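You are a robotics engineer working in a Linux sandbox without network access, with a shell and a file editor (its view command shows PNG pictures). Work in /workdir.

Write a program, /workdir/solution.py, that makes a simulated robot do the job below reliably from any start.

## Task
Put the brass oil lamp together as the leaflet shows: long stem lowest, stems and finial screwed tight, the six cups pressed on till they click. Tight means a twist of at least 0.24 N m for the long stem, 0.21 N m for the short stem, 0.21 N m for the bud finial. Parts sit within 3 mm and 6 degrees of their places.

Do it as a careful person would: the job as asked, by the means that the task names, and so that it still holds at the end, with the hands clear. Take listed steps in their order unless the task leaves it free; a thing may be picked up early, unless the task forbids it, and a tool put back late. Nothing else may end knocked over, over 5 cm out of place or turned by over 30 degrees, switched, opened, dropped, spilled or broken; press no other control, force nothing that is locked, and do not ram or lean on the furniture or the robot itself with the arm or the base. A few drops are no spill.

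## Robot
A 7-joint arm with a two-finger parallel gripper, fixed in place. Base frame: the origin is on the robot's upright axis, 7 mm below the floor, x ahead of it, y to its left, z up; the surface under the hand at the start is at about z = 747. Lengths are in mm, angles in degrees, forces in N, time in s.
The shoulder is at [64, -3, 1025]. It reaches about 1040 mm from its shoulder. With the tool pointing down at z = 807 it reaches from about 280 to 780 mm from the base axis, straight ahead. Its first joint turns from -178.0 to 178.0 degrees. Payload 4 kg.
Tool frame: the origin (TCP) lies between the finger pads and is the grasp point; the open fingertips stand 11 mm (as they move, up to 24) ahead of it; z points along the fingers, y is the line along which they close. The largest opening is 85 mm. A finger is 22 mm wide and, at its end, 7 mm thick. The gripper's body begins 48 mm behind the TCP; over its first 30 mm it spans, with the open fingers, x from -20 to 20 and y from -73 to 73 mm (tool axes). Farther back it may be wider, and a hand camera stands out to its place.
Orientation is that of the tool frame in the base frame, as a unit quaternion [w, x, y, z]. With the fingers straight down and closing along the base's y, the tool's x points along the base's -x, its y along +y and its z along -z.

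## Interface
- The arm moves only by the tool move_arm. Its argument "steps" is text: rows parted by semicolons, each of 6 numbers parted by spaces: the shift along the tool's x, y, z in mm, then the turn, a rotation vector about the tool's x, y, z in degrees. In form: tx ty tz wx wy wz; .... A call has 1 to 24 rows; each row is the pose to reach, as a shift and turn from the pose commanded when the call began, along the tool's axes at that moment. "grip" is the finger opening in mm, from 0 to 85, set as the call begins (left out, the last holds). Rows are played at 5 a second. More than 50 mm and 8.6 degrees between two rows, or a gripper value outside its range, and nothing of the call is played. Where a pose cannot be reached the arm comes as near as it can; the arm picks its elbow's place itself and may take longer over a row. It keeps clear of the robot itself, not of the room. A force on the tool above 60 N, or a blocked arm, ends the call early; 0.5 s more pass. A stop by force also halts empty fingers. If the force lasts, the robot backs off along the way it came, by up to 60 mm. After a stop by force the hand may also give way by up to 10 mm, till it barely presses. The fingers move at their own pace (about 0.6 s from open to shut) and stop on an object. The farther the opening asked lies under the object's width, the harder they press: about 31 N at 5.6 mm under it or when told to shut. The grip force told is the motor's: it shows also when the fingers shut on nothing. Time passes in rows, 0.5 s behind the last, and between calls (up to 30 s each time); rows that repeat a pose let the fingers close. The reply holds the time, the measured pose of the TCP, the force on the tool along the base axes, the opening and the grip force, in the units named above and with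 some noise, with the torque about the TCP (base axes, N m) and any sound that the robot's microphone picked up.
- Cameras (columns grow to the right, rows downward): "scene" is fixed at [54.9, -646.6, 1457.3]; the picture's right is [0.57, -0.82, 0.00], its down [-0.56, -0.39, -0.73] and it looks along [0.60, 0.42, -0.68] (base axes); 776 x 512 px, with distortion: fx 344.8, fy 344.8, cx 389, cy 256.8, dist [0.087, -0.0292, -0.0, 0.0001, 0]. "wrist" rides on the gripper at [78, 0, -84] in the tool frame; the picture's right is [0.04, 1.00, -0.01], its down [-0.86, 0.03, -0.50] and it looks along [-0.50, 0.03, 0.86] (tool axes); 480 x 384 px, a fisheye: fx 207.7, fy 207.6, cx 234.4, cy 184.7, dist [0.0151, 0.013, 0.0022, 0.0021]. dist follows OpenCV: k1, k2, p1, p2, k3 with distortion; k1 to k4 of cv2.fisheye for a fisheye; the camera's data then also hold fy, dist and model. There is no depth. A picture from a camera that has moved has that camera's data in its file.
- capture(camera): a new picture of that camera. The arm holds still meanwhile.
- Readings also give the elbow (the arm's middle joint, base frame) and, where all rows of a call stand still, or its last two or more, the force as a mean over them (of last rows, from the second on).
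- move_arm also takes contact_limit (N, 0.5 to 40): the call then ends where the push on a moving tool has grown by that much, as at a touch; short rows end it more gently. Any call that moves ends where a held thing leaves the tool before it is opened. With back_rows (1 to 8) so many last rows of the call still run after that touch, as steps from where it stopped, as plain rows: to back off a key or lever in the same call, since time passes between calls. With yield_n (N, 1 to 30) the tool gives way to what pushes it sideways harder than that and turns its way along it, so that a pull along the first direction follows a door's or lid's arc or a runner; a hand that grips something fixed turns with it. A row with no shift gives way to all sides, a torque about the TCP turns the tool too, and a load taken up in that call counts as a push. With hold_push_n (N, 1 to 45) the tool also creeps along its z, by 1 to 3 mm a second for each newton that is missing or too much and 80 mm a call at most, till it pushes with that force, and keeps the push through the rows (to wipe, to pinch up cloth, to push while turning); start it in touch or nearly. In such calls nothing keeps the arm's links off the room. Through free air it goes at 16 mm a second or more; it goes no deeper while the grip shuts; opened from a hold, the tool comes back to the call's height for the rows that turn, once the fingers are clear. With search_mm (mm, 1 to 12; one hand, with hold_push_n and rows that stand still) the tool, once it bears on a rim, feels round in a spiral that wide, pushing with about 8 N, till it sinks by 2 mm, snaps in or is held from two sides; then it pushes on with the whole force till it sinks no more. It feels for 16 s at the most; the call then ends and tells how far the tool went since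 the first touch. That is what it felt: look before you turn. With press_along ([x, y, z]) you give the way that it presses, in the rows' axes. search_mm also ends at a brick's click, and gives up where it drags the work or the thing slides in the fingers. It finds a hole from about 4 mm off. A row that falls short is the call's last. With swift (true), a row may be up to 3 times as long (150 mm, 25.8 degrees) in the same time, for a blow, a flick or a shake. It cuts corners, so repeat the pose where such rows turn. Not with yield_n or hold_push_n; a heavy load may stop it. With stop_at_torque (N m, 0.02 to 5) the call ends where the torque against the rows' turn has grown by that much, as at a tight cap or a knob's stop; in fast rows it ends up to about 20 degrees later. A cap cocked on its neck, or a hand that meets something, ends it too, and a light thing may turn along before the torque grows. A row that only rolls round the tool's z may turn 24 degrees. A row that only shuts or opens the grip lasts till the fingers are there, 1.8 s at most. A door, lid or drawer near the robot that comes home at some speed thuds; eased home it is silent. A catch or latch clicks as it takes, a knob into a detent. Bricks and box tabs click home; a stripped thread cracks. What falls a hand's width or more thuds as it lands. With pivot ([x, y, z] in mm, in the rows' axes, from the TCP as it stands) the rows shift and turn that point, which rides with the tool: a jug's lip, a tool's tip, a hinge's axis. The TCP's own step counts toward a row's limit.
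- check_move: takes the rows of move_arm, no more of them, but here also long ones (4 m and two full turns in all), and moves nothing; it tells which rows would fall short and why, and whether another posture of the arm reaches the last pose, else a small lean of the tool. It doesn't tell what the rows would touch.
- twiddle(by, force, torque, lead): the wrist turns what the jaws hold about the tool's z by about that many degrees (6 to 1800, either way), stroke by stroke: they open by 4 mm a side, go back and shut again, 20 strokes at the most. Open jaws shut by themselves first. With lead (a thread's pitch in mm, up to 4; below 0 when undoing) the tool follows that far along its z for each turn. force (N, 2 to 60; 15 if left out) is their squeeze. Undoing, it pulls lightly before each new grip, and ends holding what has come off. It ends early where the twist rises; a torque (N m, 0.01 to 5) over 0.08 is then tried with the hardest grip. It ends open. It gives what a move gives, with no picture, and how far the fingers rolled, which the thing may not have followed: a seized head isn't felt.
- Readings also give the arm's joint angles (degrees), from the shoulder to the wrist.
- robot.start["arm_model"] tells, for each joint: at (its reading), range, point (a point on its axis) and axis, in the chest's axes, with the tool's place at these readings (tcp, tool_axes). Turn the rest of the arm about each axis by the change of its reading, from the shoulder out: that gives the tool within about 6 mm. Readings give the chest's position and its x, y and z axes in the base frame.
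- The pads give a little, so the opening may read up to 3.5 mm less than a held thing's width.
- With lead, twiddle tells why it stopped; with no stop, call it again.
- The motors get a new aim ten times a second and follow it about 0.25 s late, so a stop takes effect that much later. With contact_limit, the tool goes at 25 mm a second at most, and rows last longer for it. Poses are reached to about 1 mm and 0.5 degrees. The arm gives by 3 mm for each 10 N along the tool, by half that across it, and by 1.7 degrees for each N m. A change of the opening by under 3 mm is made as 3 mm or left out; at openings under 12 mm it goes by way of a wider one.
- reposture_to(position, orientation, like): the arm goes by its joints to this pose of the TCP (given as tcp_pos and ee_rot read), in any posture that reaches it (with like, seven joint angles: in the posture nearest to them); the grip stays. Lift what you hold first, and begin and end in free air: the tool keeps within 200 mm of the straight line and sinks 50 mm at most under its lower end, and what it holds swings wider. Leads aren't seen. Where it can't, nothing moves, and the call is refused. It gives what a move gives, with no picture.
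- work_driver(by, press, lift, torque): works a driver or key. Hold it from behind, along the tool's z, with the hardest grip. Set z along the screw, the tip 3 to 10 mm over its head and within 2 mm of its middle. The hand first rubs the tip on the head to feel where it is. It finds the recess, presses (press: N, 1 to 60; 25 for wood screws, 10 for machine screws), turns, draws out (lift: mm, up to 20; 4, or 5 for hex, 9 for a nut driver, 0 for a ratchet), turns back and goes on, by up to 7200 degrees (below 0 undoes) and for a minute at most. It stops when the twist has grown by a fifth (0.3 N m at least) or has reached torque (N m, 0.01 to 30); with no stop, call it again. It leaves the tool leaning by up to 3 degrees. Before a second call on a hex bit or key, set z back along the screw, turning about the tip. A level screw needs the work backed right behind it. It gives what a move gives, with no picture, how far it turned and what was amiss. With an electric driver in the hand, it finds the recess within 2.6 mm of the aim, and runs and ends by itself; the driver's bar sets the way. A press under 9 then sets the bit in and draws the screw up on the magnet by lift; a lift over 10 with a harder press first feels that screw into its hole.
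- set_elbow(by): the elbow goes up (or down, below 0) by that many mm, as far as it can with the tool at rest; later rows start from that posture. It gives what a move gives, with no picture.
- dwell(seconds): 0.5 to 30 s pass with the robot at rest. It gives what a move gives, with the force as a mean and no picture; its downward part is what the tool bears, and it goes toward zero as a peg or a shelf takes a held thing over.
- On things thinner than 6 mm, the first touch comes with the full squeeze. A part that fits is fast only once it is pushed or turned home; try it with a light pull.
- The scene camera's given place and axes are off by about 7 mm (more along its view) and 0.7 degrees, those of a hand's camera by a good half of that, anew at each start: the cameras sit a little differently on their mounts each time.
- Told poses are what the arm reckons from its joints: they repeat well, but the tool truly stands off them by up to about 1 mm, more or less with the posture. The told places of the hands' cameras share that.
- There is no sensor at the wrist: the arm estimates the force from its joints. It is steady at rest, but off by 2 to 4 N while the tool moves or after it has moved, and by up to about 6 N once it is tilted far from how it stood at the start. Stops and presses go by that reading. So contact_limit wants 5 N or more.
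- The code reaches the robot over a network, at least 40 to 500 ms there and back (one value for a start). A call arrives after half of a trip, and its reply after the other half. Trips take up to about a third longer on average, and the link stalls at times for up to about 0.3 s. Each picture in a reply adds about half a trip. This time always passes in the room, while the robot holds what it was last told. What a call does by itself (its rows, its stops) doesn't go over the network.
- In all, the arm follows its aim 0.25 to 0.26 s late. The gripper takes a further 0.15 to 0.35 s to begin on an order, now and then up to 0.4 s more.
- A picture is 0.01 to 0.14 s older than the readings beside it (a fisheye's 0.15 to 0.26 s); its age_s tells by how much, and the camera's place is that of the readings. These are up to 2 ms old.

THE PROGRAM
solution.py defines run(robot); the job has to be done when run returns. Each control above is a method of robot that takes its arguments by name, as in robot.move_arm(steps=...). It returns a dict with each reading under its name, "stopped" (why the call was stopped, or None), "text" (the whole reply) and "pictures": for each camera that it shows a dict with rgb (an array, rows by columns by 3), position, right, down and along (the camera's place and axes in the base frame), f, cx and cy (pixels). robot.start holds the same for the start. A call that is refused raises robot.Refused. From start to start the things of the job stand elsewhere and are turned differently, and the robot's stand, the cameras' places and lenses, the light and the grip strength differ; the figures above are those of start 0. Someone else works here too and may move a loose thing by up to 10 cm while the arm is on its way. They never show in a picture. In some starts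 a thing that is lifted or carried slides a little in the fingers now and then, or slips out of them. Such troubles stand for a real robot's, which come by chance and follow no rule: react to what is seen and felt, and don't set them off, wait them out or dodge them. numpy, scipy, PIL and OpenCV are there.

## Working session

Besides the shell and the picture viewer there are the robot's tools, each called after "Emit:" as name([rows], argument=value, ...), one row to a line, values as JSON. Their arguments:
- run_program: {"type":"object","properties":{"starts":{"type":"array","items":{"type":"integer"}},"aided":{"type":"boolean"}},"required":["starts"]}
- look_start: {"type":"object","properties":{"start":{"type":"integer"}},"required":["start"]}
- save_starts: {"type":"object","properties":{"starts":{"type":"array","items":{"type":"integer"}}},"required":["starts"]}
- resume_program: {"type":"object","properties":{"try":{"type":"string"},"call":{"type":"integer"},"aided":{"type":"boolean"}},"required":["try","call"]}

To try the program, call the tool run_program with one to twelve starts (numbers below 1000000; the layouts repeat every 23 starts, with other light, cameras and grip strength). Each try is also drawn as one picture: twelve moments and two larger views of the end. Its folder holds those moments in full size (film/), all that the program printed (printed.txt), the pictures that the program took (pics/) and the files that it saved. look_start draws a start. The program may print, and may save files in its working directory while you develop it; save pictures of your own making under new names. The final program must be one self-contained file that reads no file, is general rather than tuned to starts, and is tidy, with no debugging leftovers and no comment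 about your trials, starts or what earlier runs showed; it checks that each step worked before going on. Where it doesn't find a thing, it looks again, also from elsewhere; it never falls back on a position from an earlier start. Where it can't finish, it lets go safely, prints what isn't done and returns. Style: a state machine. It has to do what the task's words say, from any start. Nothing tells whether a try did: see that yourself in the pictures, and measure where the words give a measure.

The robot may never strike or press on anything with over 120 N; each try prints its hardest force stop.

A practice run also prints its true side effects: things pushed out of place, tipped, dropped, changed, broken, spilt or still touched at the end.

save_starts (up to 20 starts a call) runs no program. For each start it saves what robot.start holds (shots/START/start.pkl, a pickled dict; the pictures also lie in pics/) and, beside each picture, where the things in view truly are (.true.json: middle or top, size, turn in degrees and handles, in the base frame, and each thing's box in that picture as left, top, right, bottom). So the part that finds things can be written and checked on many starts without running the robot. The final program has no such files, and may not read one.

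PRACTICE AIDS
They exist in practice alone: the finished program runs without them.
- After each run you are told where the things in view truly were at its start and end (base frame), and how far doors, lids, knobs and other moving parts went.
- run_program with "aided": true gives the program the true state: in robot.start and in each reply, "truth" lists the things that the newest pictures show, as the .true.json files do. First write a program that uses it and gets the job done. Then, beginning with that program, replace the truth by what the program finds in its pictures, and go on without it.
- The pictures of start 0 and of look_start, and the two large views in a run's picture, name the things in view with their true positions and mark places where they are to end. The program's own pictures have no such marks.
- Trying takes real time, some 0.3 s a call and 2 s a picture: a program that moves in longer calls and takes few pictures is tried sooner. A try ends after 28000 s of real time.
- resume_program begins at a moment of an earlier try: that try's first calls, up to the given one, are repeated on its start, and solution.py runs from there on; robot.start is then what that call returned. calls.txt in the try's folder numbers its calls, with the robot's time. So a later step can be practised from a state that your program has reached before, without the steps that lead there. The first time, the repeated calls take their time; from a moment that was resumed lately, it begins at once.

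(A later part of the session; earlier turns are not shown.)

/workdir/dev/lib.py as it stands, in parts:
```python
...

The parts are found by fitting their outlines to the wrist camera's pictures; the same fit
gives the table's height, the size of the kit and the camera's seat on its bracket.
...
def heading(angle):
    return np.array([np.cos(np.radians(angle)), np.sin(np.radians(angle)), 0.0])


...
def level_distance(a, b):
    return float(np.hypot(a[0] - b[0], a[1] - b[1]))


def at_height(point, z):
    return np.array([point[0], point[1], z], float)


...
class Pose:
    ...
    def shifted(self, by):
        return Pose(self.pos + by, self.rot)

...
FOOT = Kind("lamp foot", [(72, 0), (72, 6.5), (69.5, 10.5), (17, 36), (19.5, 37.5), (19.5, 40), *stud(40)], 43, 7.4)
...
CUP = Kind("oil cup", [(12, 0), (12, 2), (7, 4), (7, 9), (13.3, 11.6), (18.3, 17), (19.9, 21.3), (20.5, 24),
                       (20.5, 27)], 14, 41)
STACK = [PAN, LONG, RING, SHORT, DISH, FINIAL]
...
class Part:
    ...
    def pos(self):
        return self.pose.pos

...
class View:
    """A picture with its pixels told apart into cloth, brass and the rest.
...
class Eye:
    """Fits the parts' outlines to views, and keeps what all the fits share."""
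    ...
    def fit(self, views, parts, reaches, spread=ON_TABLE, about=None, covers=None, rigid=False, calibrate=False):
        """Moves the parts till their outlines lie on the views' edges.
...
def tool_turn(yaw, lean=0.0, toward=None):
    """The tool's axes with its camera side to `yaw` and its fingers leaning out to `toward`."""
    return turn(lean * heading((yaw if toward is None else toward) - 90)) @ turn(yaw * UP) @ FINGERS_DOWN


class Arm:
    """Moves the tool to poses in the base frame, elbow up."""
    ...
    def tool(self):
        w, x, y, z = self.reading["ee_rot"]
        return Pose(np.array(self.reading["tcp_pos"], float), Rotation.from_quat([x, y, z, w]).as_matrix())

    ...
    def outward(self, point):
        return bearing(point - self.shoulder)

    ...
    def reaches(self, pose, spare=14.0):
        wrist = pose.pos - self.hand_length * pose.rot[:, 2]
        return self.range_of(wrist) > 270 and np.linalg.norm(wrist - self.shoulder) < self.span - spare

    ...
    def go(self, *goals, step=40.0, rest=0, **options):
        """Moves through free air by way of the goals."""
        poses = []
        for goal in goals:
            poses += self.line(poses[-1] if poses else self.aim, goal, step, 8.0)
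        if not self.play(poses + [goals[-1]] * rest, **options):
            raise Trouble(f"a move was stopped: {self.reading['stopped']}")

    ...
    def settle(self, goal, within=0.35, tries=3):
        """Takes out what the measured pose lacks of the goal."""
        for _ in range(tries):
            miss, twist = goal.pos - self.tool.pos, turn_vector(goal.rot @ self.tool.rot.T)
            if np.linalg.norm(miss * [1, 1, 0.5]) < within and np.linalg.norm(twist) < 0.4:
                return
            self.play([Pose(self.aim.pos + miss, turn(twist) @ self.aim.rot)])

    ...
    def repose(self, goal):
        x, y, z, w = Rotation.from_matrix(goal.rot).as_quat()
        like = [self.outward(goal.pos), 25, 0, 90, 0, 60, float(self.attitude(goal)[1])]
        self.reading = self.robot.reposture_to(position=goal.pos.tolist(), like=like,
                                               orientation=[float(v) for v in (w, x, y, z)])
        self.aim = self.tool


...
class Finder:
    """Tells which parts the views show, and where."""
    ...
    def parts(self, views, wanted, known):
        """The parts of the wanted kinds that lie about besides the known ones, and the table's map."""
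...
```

View /tmp/m.png

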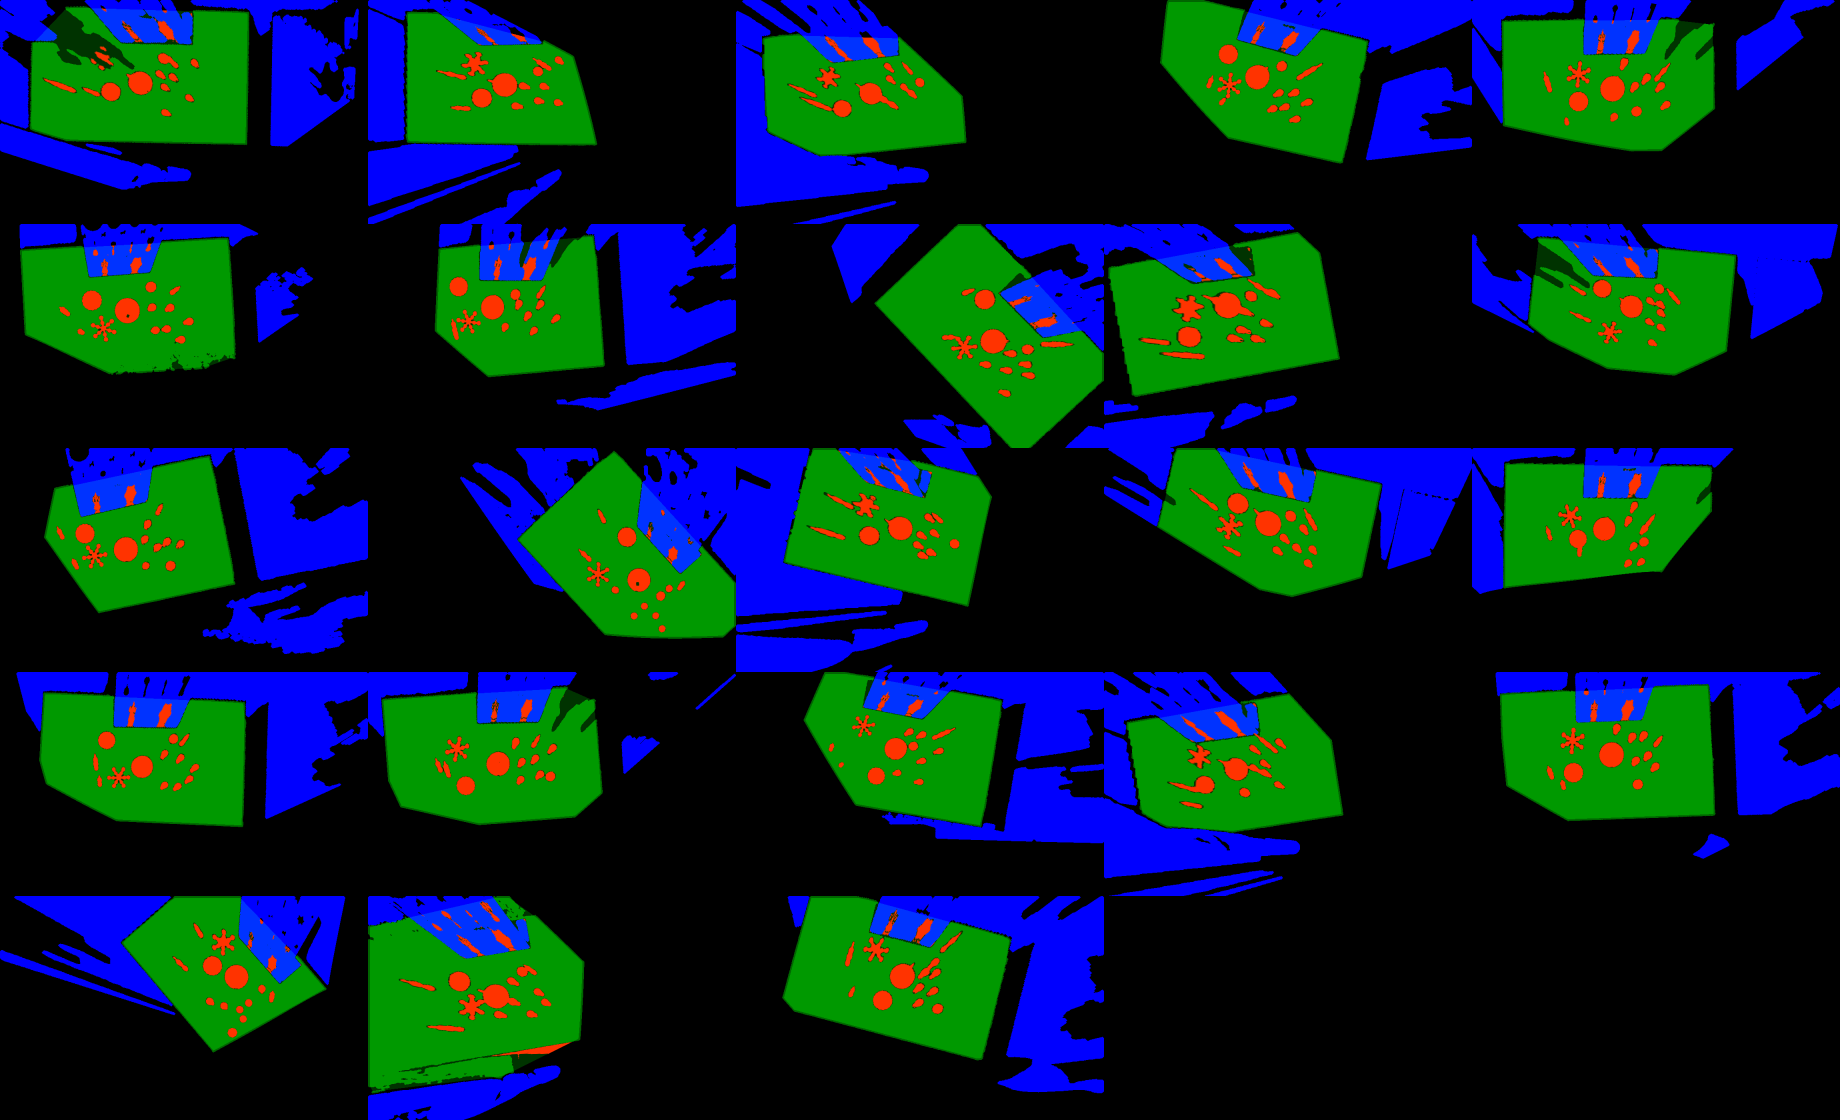

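Emit:
run_program(starts=[0,2,6,7,8,10,11,12,16,17,20,22], aided=true)

```text
start 0: the program ran to its end; ended at 20 s after 13 calls; force stops 0; side effects: none; picture: runs/007_start0/film.png
truly, at the start (base frame, mm): lamp foot middle [622.0, 259.0, 779.0], turned -126.0 degrees; drip pan middle [565.0, 439.0, 755.0], turned -85.0 degrees; branch ring middle [777.0, 492.0, 755.0], turned -68.0 degrees; crown dish middle [770.0, 114.0, 755.0], turned -122.0 degrees; long stem middle [576.0, 679.0, 789.0], turned -133.0 degrees; short stem middle [734.0, 43.0, 782.0], turned -79.0 degrees; bud finial middle [554.0, 532.0, 773.0], turned -108.0 degrees; oil cup middle [584.0, 95.0, 760.0], turned -111.0 degrees; oil cup middle [430.0, 89.0, 760.0], turned -69.0 degrees; oil cup middle [521.0, -53.0, 760.0], turned -101.0 degrees; oil cup middle [664.0, 123.0, 760.0], turned -88.0 degrees; oil cup middle [645.0, 43.0, 760.0], turned -77.0 degrees; oil cup middle [734.0, -87.0, 760.0], turned -103.0 degrees
truly, at the end (base frame, mm): lamp foot middle [622.0, 259.0, 779.0], turned -126.0 degrees; drip pan middle [565.0, 439.0, 755.0], turned -85.0 degrees; branch ring middle [777.0, 492.0, 755.0], turned -68.0 degrees; crown dish middle [770.0, 114.0, 755.0], turned -122.0 degrees; long stem middle [576.0, 679.0, 789.0], turned -133.0 degrees; short stem middle [734.0, 43.0, 782.0], turned -79.0 degrees; bud finial middle [554.0, 532.0, 773.0], turned -108.0 degrees; oil cup middle [584.0, 95.0, 760.0], turned -111.0 degrees; oil cup middle [430.0, 89.0, 760.0], turned -69.0 degrees; oil cup middle [521.0, -53.0, 760.0], turned -101.0 degrees; oil cup middle [664.0, 123.0, 760.0], turned -88.0 degrees; oil cup middle [645.0, 43.0, 760.0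], turned -77.0 degrees; oil cup middle [734.0, -87.0, 760.0], turned -103.0 degrees
25 [627.5 270.  760. ] 25.4480615895927

start 2: the program ran to its end; ended at 22 s after 13 calls; force stops 0; side effects: none; picture: runs/007_start2/film.png
truly, at the start (base frame, mm): lamp foot middle [589.0, 330.0, 778.0], turned -41.0 degrees; drip pan middle [490.0, 510.0, 755.0], turned -63.0 degrees; branch ring middle [697.0, 611.0, 755.0], turned -79.0 degrees; crown dish middle [656.0, 6.0, 755.0], turned -104.0 degrees; long stem middle [492.0, 609.0, 788.0], turned -94.0 degrees; short stem middle [582.0, 710.0, 781.0], turned -112.0 degrees; bud finial middle [731.0, 74.0, 772.0], turned -110.0 degrees; oil cup middle [534.0, 221.0, 759.0], turned -74.0 degrees; oil cup middle [500.0, 166.0, 759.0], turned -80.0 degrees; oil cup middle [614.0, 96.0, 759.0], turned -46.0 degrees; oil cup middle [667.0, 187.0, 759.0], turned -94.0 degrees; oil cup middle [746.0, 199.0, 759.0], turned -60.0 degrees; oil cup middle [572.0, 45.0, 759.0], turned -85.0 degrees
truly, at the end (base frame, mm): lamp foot middle [589.0, 330.0, 778.0], turned -41.0 degrees; drip pan middle [490.0, 510.0, 755.0], turned -63.0 degrees; branch ring middle [697.0, 611.0, 755.0], turned -79.0 degrees; crown dish middle [656.0, 6.0, 755.0], turned -104.0 degrees; long stem middle [492.0, 609.0, 788.0], turned -94.0 degrees; short stem middle [582.0, 710.0, 781.0], turned -112.0 degrees; bud finial middle [731.0, 74.0, 772.0], turned -110.0 degrees; oil cup middle [534.0, 221.0, 759.0], turned -74.0 degrees; oil cup middle [500.0, 166.0, 759.0], turned -80.0 degrees; oil cup middle [614.0, 96.0, 759.0], turned -46.0 degrees; oil cup middle [667.0, 187.0, 759.0], turned -94.0 degrees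; oil cup middle [746.0, 199.0, 759.0], turned -60.0 degrees; oil cup middle [572.0, 45.0, 759.0], turned -85.0 degrees
24 [565.  307.5 760. ] 31.322577250527587

start 6: the program ran to its end; ended at 23 s after 13 calls; force stops 0; side effects: none; picture: runs/007_start6/film.png
truly, at the start (base frame, mm): lamp foot middle [620.0, 376.0, 783.0], turned -84.0 degrees; drip pan middle [745.0, 591.0, 758.0], turned -82.0 degrees; branch ring middle [531.0, 528.0, 758.0], turned -38.0 degrees; crown dish middle [696.0, 234.0, 758.0], turned -104.0 degrees; long stem middle [431.0, 604.0, 794.0], turned -65.0 degrees; short stem middle [480.0, 615.0, 786.0], turned -37.0 degrees; bud finial middle [696.0, 84.0, 777.0], turned -115.0 degrees; oil cup middle [484.0, 301.0, 763.0], turned -116.0 degrees; oil cup middle [463.0, 123.0, 763.0], turned -101.0 degrees; oil cup middle [539.0, -13.0, 763.0], turned -76.0 degrees; oil cup middle [624.0, 218.0, 763.0], turned -104.0 degrees; oil cup middle [625.0, 84.0, 763.0], turned -79.0 degrees; oil cup middle [555.0, 161.0, 763.0], turned -82.0 degrees
truly, at the end (base frame, mm): lamp foot middle [620.0, 376.0, 783.0], turned -84.0 degrees; drip pan middle [745.0, 591.0, 758.0], turned -82.0 degrees; branch ring middle [531.0, 528.0, 758.0], turned -38.0 degrees; crown dish middle [696.0, 234.0, 758.0], turned -104.0 degrees; long stem middle [431.0, 604.0, 794.0], turned -65.0 degrees; short stem middle [480.0, 615.0, 786.0], turned -37.0 degrees; bud finial middle [696.0, 84.0, 777.0], turned -115.0 degrees; oil cup middle [484.0, 301.0, 763.0], turned -116.0 degrees; oil cup middle [463.0, 123.0, 763.0], turned -101.0 degrees; oil cup middle [539.0, -13.0, 763.0], turned -76.0 degrees; oil cup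 middle [624.0, 218.0, 763.0], turned -104.0 degrees; oil cup middle [625.0, 84.0, 763.0], turned -79.0 degrees; oil cup middle [555.0, 161.0, 763.0], turned -82.0 degrees
32 [627.5 370.  760. ] 33.11534613812168

start 7: the program ran to its end; ended at 18 s after 13 calls; force stops 0; side effects: none; picture: runs/007_start7/film.png
truly, at the start (base frame, mm): lamp foot middle [408.0, -466.0, 776.0], turned -131.0 degrees; drip pan middle [672.0, -412.0, 751.0], turned -125.0 degrees; branch ring middle [369.0, -285.0, 751.0], turned -145.0 degrees; crown dish middle [354.0, -674.0, 751.0], turned -127.0 degrees; long stem middle [387.0, -788.0, 788.0], turned -96.0 degrees; short stem middle [433.0, -162.0, 780.0], turned -121.0 degrees; bud finial middle [716.0, -291.0, 770.0], turned -84.0 degrees; oil cup middle [263.0, -400.0, 755.0], turned -120.0 degrees; oil cup middle [226.0, -529.0, 755.0], turned -170.0 degrees; oil cup middle [86.0, -519.0, 755.0], turned -113.0 degrees; oil cup middle [331.0, -552.0, 755.0], turned -118.0 degrees; oil cup middle [263.0, -650.0, 755.0], turned -137.0 degrees; oil cup middle [195.0, -666.0, 755.0], turned -156.0 degrees
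truly, at the end (base frame, mm): lamp foot middle [408.0, -466.0, 776.0], turned -131.0 degrees; drip pan middle [672.0, -412.0, 751.0], turned -125.0 degrees; branch ring middle [369.0, -285.0, 751.0], turned -145.0 degrees; crown dish middle [354.0, -674.0, 751.0], turned -127.0 degrees; long stem middle [387.0, -788.0, 788.0], turned -96.0 degrees; short stem middle [433.0, -162.0, 780.0], turned -121.0 degrees; bud finial middle [716.0, -291.0, 770.0], turned -84.0 degrees; oil cup middle [263.0, -400.0, 755.0], turned -120.0 degrees; oil cup middle [226.0, -529.0, 755.0], turned -170.0 degrees; oil cup middle [86.0, -519.0, 755.0], turned -113.0 degrees; oil cup middle [331.0, -552.0, 755.0], turned -118.0 degrees; oil cup middle [263.0, -650.0, 755.0], turned -137.0 degrees; oil cup middle [195.0, -666.0, 755.0], turned -156.0 degrees
30 [ 415.  -457.5  760. ] -52.197918328389925

start 8: the program ran to its end; ended at 20 s after 13 calls; force stops 0; side effects: none; picture: runs/007_start8/film.png
truly, at the start (base frame, mm): lamp foot middle [648.0, 384.0, 780.0], turned -93.0 degrees; drip pan middle [448.0, 619.0, 753.0], turned -66.0 degrees; branch ring middle [629.0, 628.0, 753.0], turned -76.0 degrees; crown dish middle [699.0, 226.0, 753.0], turned -94.0 degrees; long stem middle [326.0, 562.0, 792.0], turned -56.0 degrees; short stem middle [728.0, 127.0, 783.0], turned -116.0 degrees; bud finial middle [413.0, 778.0, 774.0], turned -57.0 degrees; oil cup middle [433.0, 314.0, 758.0], turned -60.0 degrees; oil cup middle [485.0, 262.0, 758.0], turned -59.0 degrees; oil cup middle [430.0, 174.0, 758.0], turned -96.0 degrees; oil cup middle [596.0, 243.0, 758.0], turned -72.0 degrees; oil cup middle [525.0, 121.0, 758.0], turned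 -111.0 degrees; oil cup middle [704.0, 71.0, 758.0], turned -39.0 degrees
truly, at the end (base frame, mm): lamp foot middle [648.0, 384.0, 780.0], turned -93.0 degrees; drip pan middle [448.0, 619.0, 753.0], turned -66.0 degrees; branch ring middle [629.0, 628.0, 753.0], turned -76.0 degrees; crown dish middle [699.0, 226.0, 753.0], turned -94.0 degrees; long stem middle [326.0, 562.0, 792.0], turned -56.0 degrees; short stem middle [728.0, 127.0, 783.0], turned -116.0 degrees; bud finial middle [413.0, 778.0, 774.0], turned -57.0 degrees; oil cup middle [433.0, 314.0, 758.0], turned -60.0 degrees; oil cup middle [485.0, 262.0, 758.0], turned -59.0 degrees; oil cup middle [430.0, 174.0, 758.0], turned -96.0 degrees; oil cup middle [596.0, 243.0, 758.0], turned -72.0 degrees; oil cup middle [525.0, 121.0, 758.0], turned -111.0 degrees; oil cup middle [704.0, 71.0, 758.0], turned -39.0 degrees
31 [637.5 372.5 760. ] 32.82040427810307

start 10: the program ran to its end; ended at 23 s after 13 calls; force stops 0; side effects: none; picture: runs/007_start10/film.png
truly, at the start (base frame, mm): lamp foot middle [510.0, 370.0, 778.0], turned -74.0 degrees; drip pan middle [610.0, 629.0, 752.0], turned -79.0 degrees; branch ring middle [470.0, 568.0, 752.0], turned -81.0 degrees; crown dish middle [404.0, 88.0, 752.0], turned -85.0 degrees; long stem middle [401.0, 683.0, 789.0], turned -96.0 degrees; short stem middle [593.0, 775.0, 781.0], turned -87.0 degrees; bud finial middle [743.0, 167.0, 772.0], turned -71.0 degrees; oil cup middle [398.0, 249.0, 757.0], turned -78.0 degrees; oil cup middle [511.0, 178.0, 757.0], turned -73.0 degrees; oil cup middle [561.0, 256.0, 757.0], turned -106.0 degrees; oil cup middle [655.0, 238.0, 757.0], turned -58.0 degrees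; oil cup middle [545.0, 118.0, 757.0], turned -93.0 degrees; oil cup middle [533.0, 34.0, 757.0], turned -100.0 degrees
truly, at the end (base frame, mm): lamp foot middle [510.0, 370.0, 778.0], turned -74.0 degrees; drip pan middle [610.0, 629.0, 752.0], turned -79.0 degrees; branch ring middle [470.0, 568.0, 752.0], turned -81.0 degrees; crown dish middle [404.0, 88.0, 752.0], turned -85.0 degrees; long stem middle [401.0, 683.0, 789.0], turned -96.0 degrees; short stem middle [593.0, 775.0, 781.0], turned -87.0 degrees; bud finial middle [743.0, 167.0, 772.0], turned -71.0 degrees; oil cup middle [398.0, 249.0, 757.0], turned -78.0 degrees; oil cup middle [511.0, 178.0, 757.0], turned -73.0 degrees; oil cup middle [561.0, 256.0, 757.0], turned -106.0 degrees; oil cup middle [655.0, 238.0, 757.0], turned -58.0 degrees; oil cup middle [545.0, 118.0, 757.0], turned -93.0 degrees; oil cup middle [533.0, 34.0, 757.0], turned -100.0 degrees
32 [515.  362.5 760. ] 38.55215002018656

start 11: the program ran to its end; ended at 22 s after 13 calls; force stops 0; side effects: none; picture: runs/007_start11/film.png
truly, at the start (base frame, mm): lamp foot middle [336.0, -542.0, 766.0], turned -135.0 degrees; drip pan middle [603.0, -466.0, 742.0], turned -131.0 degrees; branch ring middle [371.0, -283.0, 742.0], turned 178.0 degrees; crown dish middle [234.0, -680.0, 742.0], turned -121.0 degrees; long stem middle [287.0, -800.0, 777.0], turned -122.0 degrees; short stem middle [467.0, -224.0, 769.0], turned -110.0 degrees; bud finial middle [712.0, -315.0, 761.0], turned -175.0 degrees; oil cup middle [276.0, -730.0, 746.0], turned -113.0 degrees; oil cup middle [107.0, -517.0, 746.0], turned -137.0 degrees; oil cup middle [109.0, -650.0, 746.0], turned -123.0 degrees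; oil cup middle [167.0, -580.0, 746.0], turned -153.0 degrees; oil cup middle [264.0, -401.0, 746.0], turned -173.0 degrees; oil cup middle [29.0, -689.0, 746.0], turned -114.0 degrees
truly, at the end (base frame, mm): lamp foot middle [336.0, -542.0, 766.0], turned -135.0 degrees; drip pan middle [603.0, -466.0, 742.0], turned -131.0 degrees; branch ring middle [371.0, -283.0, 742.0], turned 178.0 degrees; crown dish middle [234.0, -680.0, 742.0], turned -121.0 degrees; long stem middle [287.0, -800.0, 777.0], turned -122.0 degrees; short stem middle [467.0, -224.0, 769.0], turned -110.0 degrees; bud finial middle [712.0, -315.0, 761.0], turned -175.0 degrees; oil cup middle [276.0, -730.0, 746.0], turned -113.0 degrees; oil cup middle [107.0, -517.0, 746.0], turned -137.0 degrees; oil cup middle [109.0, -650.0, 746.0], turned -123.0 degrees; oil cup middle [167.0, -580.0, 746.0], turned -153.0 degrees; oil cup middle [264.0, -401.0, 746.0], turned -173.0 degrees; oil cup middle [29.0, -689.0, 746.0], turned -114.0 degrees
30 [ 325. -545.  760.] -64.07745977362688

start 12: the program ran to its end; ended at 22 s after 13 calls; force stops 0; side effects: none; picture: runs/007_start12/film.png
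truly, at the start (base frame, mm): lamp foot middle [675.0, 133.0, 771.0], turned -94.0 degrees; drip pan middle [625.0, 327.0, 746.0], turned -109.0 degrees; branch ring middle [826.0, 355.0, 746.0], turned -100.0 degrees; crown dish middle [569.0, -219.0, 746.0], turned -66.0 degrees; long stem middle [619.0, 513.0, 782.0], turned -114.0 degrees; short stem middle [820.0, 460.0, 774.0], turned -84.0 degrees; bud finial middle [724.0, -123.0, 765.0], turned -127.0 degrees; oil cup middle [555.0, 2.0, 751.0], turned -83.0 degrees; oil cup middle [490.0, -25.0, 751.0], turned -147.0 degrees; oil cup middle [509.0, -80.0, 751.0], turned -130.0 degrees; oil cup middle [618.0, -18.0, 751.0], turned -100.0 degrees; oil cup middle [630.0, -101.0, 751.0], turned -87.0 degrees; oil cup middle [727.0, -68.0, 751.0], turned -130.0 degrees
truly, at the end (base frame, mm): lamp foot middle [675.0, 133.0, 771.0], turned -94.0 degrees; drip pan middle [625.0, 327.0, 746.0], turned -109.0 degrees; branch ring middle [826.0, 355.0, 746.0], turned -100.0 degrees; crown dish middle [569.0, -219.0, 746.0], turned -66.0 degrees; long stem middle [619.0, 513.0, 782.0], turned -114.0 degrees; short stem middle [820.0, 460.0, 774.0], turned -84.0 degrees; bud finial middle [724.0, -123.0, 765.0], turned -127.0 degrees; oil cup middle [555.0, 2.0, 751.0], turned -83.0 degrees; oil cup middle [490.0, -25.0, 751.0], turned -147.0 degrees; oil cup middle [509.0, -80.0, 751.0], turned -130.0 degrees; oil cup middle [618.0, -18.0, 751.0], turned -100.0 degrees; oil cup middle [630.0, -101.0, 751.0], turned -87.0 degrees; oil cup middle [727.0, -68.0, 751.0], turned -130.0 degrees
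29 [645. 120. 760.] 11.594103660291836

start 16: the program ran to its end; ended at 21 s after 13 calls; force stops 0; side effects: none; picture: runs/007_start16/film.png
truly, at the start (base frame, mm): lamp foot middle [581.0, 324.0, 782.0], turned -100.0 degrees; drip pan middle [441.0, 527.0, 757.0], turned -68.0 degrees; branch ring middle [673.0, 581.0, 757.0], turned -72.0 degrees; crown dish middle [501.0, -4.0, 757.0], turned -111.0 degrees; long stem middle [509.0, 635.0, 793.0], turned -73.0 degrees; short stem middle [541.0, 687.0, 785.0], turned -110.0 degrees; bud finial middle [703.0, 99.0, 776.0], turned -101.0 degrees; oil cup middle [469.0, 191.0, 762.0], turned -110.0 degrees; oil cup middle [697.0, 222.0, 762.0], turned -97.0 degrees; oil cup middle [502.0, 72.0, 762.0], turned -101.0 degrees; oil cup middle [576.0, 185.0, 762.0], turned -41.0 degrees; oil cup middle [598.0, 102.0, 762.0], turned -90.0 degrees; oil cup middle [664.0, -6.0, 762.0], turned -100.0 degrees
truly, at the end (base frame, mm): lamp foot middle [581.0, 324.0, 782.0], turned -100.0 degrees; drip pan middle [441.0, 527.0, 757.0], turned -68.0 degrees; branch ring middle [673.0, 581.0, 757.0], turned -72.0 degrees; crown dish middle [501.0, -4.0, 757.0], turned -111.0 degrees; long stem middle [509.0, 635.0, 793.0], turned -73.0 degrees; short stem middle [541.0, 687.0, 785.0], turned -110.0 degrees; bud finial middle [703.0, 99.0, 776.0], turned -101.0 degrees; oil cup middle [469.0, 191.0, 762.0], turned -110.0 degrees; oil cup middle [697.0, 222.0, 762.0], turned -97.0 degrees; oil cup middle [502.0, 72.0, 762.0], turned -101.0 degrees; oil cup middle [576.0, 185.0, 762.0], turned -41.0 degrees; oil cup middle [598.0, 102.0, 762.0], turned -90.0 degrees; oil cup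 middle [664.0, -6.0, 762.0], turned -100.0 degrees
31 [575. 335. 760.] 33.05396233748772

start 17: the program ran to its end; ended at 23 s after 13 calls; force stops 0; side effects: none; picture: runs/007_start17/film.png
truly, at the start (base frame, mm): lamp foot middle [676.0, 136.0, 782.0], turned -98.0 degrees; drip pan middle [502.0, 263.0, 758.0], turned -132.0 degrees; branch ring middle [825.0, 339.0, 758.0], turned -82.0 degrees; crown dish middle [689.0, 27.0, 758.0], turned -150.0 degrees; long stem middle [748.0, -118.0, 792.0], turned -62.0 degrees; short stem middle [676.0, 550.0, 784.0], turned -74.0 degrees; bud finial middle [573.0, 488.0, 776.0], turned -133.0 degrees; oil cup middle [518.0, 141.0, 762.0], turned -108.0 degrees; oil cup middle [592.0, -13.0, 762.0], turned -77.0 degrees; oil cup middle [462.0, 5.0, 762.0], turned -113.0 degrees; oil cup middle [773.0, 64.0, 762.0], turned -112.0 degrees; oil cup middle [754.0, -13.0, 762.0], turned -103.0 degrees; oil cup middle [653.0, -122.0, 762.0], turned -102.0 degrees
truly, at the end (base frame, mm): lamp foot middle [676.0, 136.0, 782.0], turned -98.0 degrees; drip pan middle [502.0, 263.0, 758.0], turned -132.0 degrees; branch ring middle [825.0, 339.0, 758.0], turned -82.0 degrees; crown dish middle [689.0, 27.0, 758.0], turned -150.0 degrees; long stem middle [748.0, -118.0, 792.0], turned -62.0 degrees; short stem middle [676.0, 550.0, 784.0], turned -74.0 degrees; bud finial middle [573.0, 488.0, 776.0], turned -133.0 degrees; oil cup middle [518.0, 141.0, 762.0], turned -108.0 degrees; oil cup middle [592.0, -13.0, 762.0], turned -77.0 degrees; oil cup middle [462.0, 5.0, 762.0], turned -113.0 degrees; oil cup middle [773.0, 64.0, 762.0], turned -112.0 degrees; oil cup middle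 [754.0, -13.0, 762.0], turned -103.0 degrees; oil cup middle [653.0, -122.0, 762.0], turned -102.0 degrees
33 [670. 150. 760.] 13.803991454717307

start 20: the program ran to its end; ended at 20 s after 13 calls; force stops 0; side effects: none; picture: runs/007_start20/film.png
truly, at the start (base frame, mm): lamp foot middle [654.0, -311.0, 771.0], turned -152.0 degrees; drip pan middle [724.0, -154.0, 744.0], turned -128.0 degrees; branch ring middle [883.0, -222.0, 744.0], turned -122.0 degrees; crown dish middle [286.0, -291.0, 744.0], turned -129.0 degrees; long stem middle [504.0, -542.0, 782.0], turned -179.0 degrees; short stem middle [710.0, 28.0, 774.0], turned -117.0 degrees; bud finial middle [933.0, -71.0, 765.0], turned -116.0 degrees; oil cup middle [482.0, -150.0, 749.0], turned -142.0 degrees; oil cup middle [431.0, -341.0, 749.0], turned -126.0 degrees; oil cup middle [563.0, -480.0, 749.0], turned -156.0 degrees; oil cup middle [454.0, -241.0, 749.0], turned -105.0 degrees; oil cup middle [473.0, -397.0, 749.0], turned -169.0 degrees; oil cup middle [371.0, -363.0, 749.0], turned -127.0 degrees
truly, at the end (base frame, mm): lamp foot middle [654.0, -311.0, 771.0], turned -152.0 degrees; drip pan middle [724.0, -154.0, 744.0], turned -128.0 degrees; branch ring middle [883.0, -222.0, 744.0], turned -122.0 degrees; crown dish middle [286.0, -291.0, 744.0], turned -129.0 degrees; long stem middle [504.0, -542.0, 782.0], turned -179.0 degrees; short stem middle [710.0, 28.0, 774.0], turned -117.0 degrees; bud finial middle [933.0, -71.0, 765.0], turned -116.0 degrees; oil cup middle [482.0, -150.0, 749.0], turned -142.0 degrees; oil cup middle [431.0, -341.0, 749.0], turned -126.0 degrees; oil cup middle [563.0, -480.0, 749.0], turned -156.0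 degrees; oil cup middle [454.0, -241.0, 749.0], turned -105.0 degrees; oil cup middle [473.0, -397.0, 749.0], turned -169.0 degrees; oil cup middle [371.0, -363.0, 749.0], turned -127.0 degrees
24 [ 642.5 -330.   760. ] -29.520913237708804

start 22: the program ran to its end; ended at 25 s after 13 calls; force stops 0; side effects: none; picture: runs/007_start22/film.png
truly, at the start (base frame, mm): lamp foot middle [679.0, 90.0, 784.0], turned -129.0 degrees; drip pan middle [522.0, 219.0, 758.0], turned -89.0 degrees; branch ring middle [854.0, 257.0, 758.0], turned -92.0 degrees; crown dish middle [466.0, -130.0, 758.0], turned -81.0 degrees; long stem middle [764.0, 443.0, 796.0], turned -90.0 degrees; short stem middle [856.0, -180.0, 788.0], turned -102.0 degrees; bud finial middle [562.0, 423.0, 778.0], turned -139.0 degrees; oil cup middle [589.0, 1.0, 763.0], turned -105.0 degrees; oil cup middle [494.0, 5.0, 763.0], turned -96.0 degrees; oil cup middle [749.0, -99.0, 763.0], turned -98.0 degrees; oil cup middle [683.0, -32.0, 763.0], turned -81.0 degrees; oil cup middle [682.0, -106.0, 763.0], turned -74.0 degrees; oil cup middle [569.0, -88.0, 763.0], turned -106.0 degrees
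truly, at the end (base frame, mm): lamp foot middle [679.0, 90.0, 784.0], turned -129.0 degrees; drip pan middle [522.0, 219.0, 758.0], turned -89.0 degrees; branch ring middle [854.0, 257.0, 758.0], turned -92.0 degrees; crown dish middle [466.0, -130.0, 758.0], turned -81.0 degrees; long stem middle [764.0, 443.0, 796.0], turned -90.0 degrees; short stem middle [856.0, -180.0, 788.0], turned -102.0 degrees; bud finial middle [562.0, 423.0, 778.0], turned -139.0 degrees; oil cup middle [589.0, 1.0, 763.0], turned -105.0 degrees; oil cup middle [494.0, 5.0, 763.0], turned -96.0 degrees; oil cup middle [749.0, -99.0, 763.0], turned -98.0 degrees; oil cup middle [683.0, -32.0, 763.0], turned -81.0 degrees; oil cup middle [682.0, -106.0, 763.0], turned -74.0 degrees; oil cup middle [569.0, -88.0, 763.0], turned -106.0 degrees
27 [645. 110. 760.] 10.64744120857091
```

```bash
ls /workdir/runs
```

```text
002_start1
004_start5
005_start4
006_start21
007_start0
007_start10
007_start11
007_start12
007_start16
007_start17
007_start2
007_start20
007_start22
007_start6
007_start7
007_start8
```

```bash
cd /workdir/dev && cat > mk.sh <<'E'
#!/bin/bash
cd /workdir/src; cat [a-z]_*.py > ../dev/lib.py
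E
chmod +x mk.sh; cat > t_find.py <<'E'
import sys,pickle,time,glob
from lib import *
np.set_printoptions(precision=2, suppress=True, linewidth=200)
o=[]
for f in sorted(glob.glob('../runs/007_*/shots.pkl')):
    shots,st=pickle.load(open(f,'rb')); T=st['truth']; t0=time.time()
    eye=Eye(745.); V=[View(p,eye.seat,Pose(a,b),c) for p,a,b,c in shots]; F=Finder(eye)
    foot=F.foot(V)
    if foot is None: print(f,'NO FOOT'); continue
    z1=eye.table
    found,tm=F.parts(V,STACK+[CUP]*6,[foot]); n1=len(found)
    eye.fit(V,[foot]+found,(4,2),calibrate=True)
    found,tm=F.parts(V,STACK+[CUP]*6,[foot])
    err=[min([p.pos[:2]-t['centre'][:2] for t in T if t['name']==p.kind.name],key=np.linalg.norm) for p in [foot]+found]
    sup=[s for s,p in F.rated if p in found]
    wrong=[(round(s,2),p.kind.name) for s,p in F.rated if min(level_distance(p.pos,t['centre']) for t in T if t['name']==p.kind.name)>8]
    print(f[12:19],n1,len(found),'dz %.1f %.1f'%(z1-T[0]['foot_top_z'][0],eye.table-T[0]['foot_top_z'][0]),'ds %.1f'%(eye.scale*144-T[0]['size'][0]),'maxerr %.1f'%np.abs(err).max(),'minsup %.2f'%min(sup),'wrong',max(wrong),eye.shared[[0,1,2,3,4,5,8]],'%.1fs'%(time.time()-t0))
    o.append(cv2.resize((np.dstack([tm.paper*1.,tm.cloth*.4+tm.table*.2,tm.brass])*255).astype(np.uint8)[::-1,::-1][:560],None,fx=.5,fy=.5,interpolation=cv2.INTER_AREA))
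o+=[o[0]*0]*(12-len(o))
cv2.imwrite('/tmp/m.png',np.vstack([np.hstack(o[i*4:i*4+4]) for i in range(3)]))
E
./mk.sh; python3 t_find.py 2>&1 | tail -20
```

```text
start0/ 2 12 dz 0.9 6.8 ds 1.1 maxerr 6.6 minsup 0.78 wrong (0.71, 'long stem') [-1.55  4.77 -2.97 -0.1   0.3   0.03 -0.62] 6.4s
start10 1 7 dz 3.9 13.0 ds 3.4 maxerr 6.8 minsup 0.73 wrong (0.89, 'drip pan') [-4.32  6.22 -4.17 -0.63  0.06 -0.1  -1.61] 6.3s
start11 7 12 dz -2.8 0.9 ds 1.4 maxerr 3.6 minsup 0.86 wrong (0.7, 'long stem') [  3.9   -1.51 -14.72   0.54   0.1    0.13  -0.39] 6.6s
start12 5 11 dz -0.4 0.3 ds 2.7 maxerr 2.1 minsup 0.79 wrong (0.79, 'crown dish') [ 1.84  0.41  0.54  0.06 -0.03  0.54 -0.68] 7.3s
start16 4 11 dz 7.8 4.3 ds 1.9 maxerr 3.1 minsup 0.89 wrong (0.67, 'short stem') [ 5.8   1.69  0.66  0.09  0.22  0.22 -0.49] 7.1s
start17 3 12 dz -0.2 -0.8 ds 2.5 maxerr 1.6 minsup 0.75 wrong (0.66, 'short stem') [ 1.67 -0.78 -5.99  0.67 -0.02  0.11 -0.65] 6.7s
start2/ 1 11 dz 4.1 9.7 ds 2.0 maxerr 6.6 minsup 0.87 wrong (0.6, 'short stem') [ 2.22  3.84 -3.88  0.19  0.42  0.15 -0.84] 7.3s
start20 5 12 dz -0.3 7.6 ds 0.3 maxerr 8.8 minsup 0.80 wrong (0.97, 'bud finial') [ 2.84  7.02 -5.75 -0.03 -0.09  0.27 -0.44] 7.5s
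start22 4 12 dz -4.0 0.9 ds 1.4 maxerr 1.7 minsup 0.85 wrong (0.64, 'short stem') [-0.48  2.87 -5.45  0.37  0.12  0.28 -0.27] 7.6s
start6/ 3 12 dz 2.2 9.3 ds -0.0 maxerr 8.0 minsup 0.76 wrong (0.98, 'drip pan') [ 2.48  4.79 -2.07 -0.3   0.19 -0.01 -0.47] 9.5s
start7/ 4 12 dz 9.8 4.4 ds 1.0 maxerr 6.0 minsup 0.81 wrong (0.61, 'short stem') [ 4.82  3.28  5.03  0.53  0.03 -0.17 -0.59] 6.5s
start8/ 4 12 dz -1.4 -5.3 ds 1.4 maxerr 5.0 minsup 0.81 wrong (0.63, 'short stem') [ 5.43 -3.14  3.33 -0.12 -0.07  0.29 -0.55] 6.4s
```

```bash
cd /workdir/dev && cat > e5.py <<'E'
import pickle
def run(robot):
    arm=Arm(robot); eye=Eye(745.0); shots=[]
    T=robot.start['truth']; c=np.array(T[0]['centre']); az=arm.outward(c); z0=T[0]['foot_top_z'][0]
    def look():
        r=robot.capture(camera='wrist'); shots.append((r['pictures']['wrist'],arm.tool.pos,arm.tool.rot,arm.opening))
    first=True
    for da,r,lean in ((-32,430,15),(-28,600,28),(0,600,28),(28,600,28),(32,430,15),(0,400,12)):
        g=Pose(at_height(arm.shoulder+r*heading(az+da),745+240),tool_turn(az+da,lean))
        if first: arm.repose(g); first=False
        arm.go(g,rest=1); look()
    for yaw,lean,h,back in ((0,30,120,10),(0,0,105,70),(-120,0,110,50),(-90,28,150,10),(-90,0,210,70),(90,0,210,70),(90,28,150,10),(120,0,110,50)):
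        g=Pose(at_height(c-back*heading(az+yaw)-(30*heading(az) if abs(yaw)>0 else 0),z0+h),tool_turn(az+yaw,lean))
        while not arm.reaches(g): g=g.shifted(-10*heading(az))
        arm.go(g,rest=1); look()
    g=Pose(at_height(c-60*heading(az),z0+140),tool_turn(az))
    for k in range(3):
        g=g.shifted(np.array([-15,25*(-1)**k,-10]))
        arm.go(g); s=str(np.round(arm.tool.pos-g.pos,1))
        for i in range(4):
            arm.settle(g,0.01,1); s+=str(np.round(arm.tool.pos-g.pos,1))
        print(s)
    pickle.dump((shots,robot.start),open('shots.pkl','wb'))
E
cat lib.py e5.py > ../solution.py
```

```text
(no output)
```

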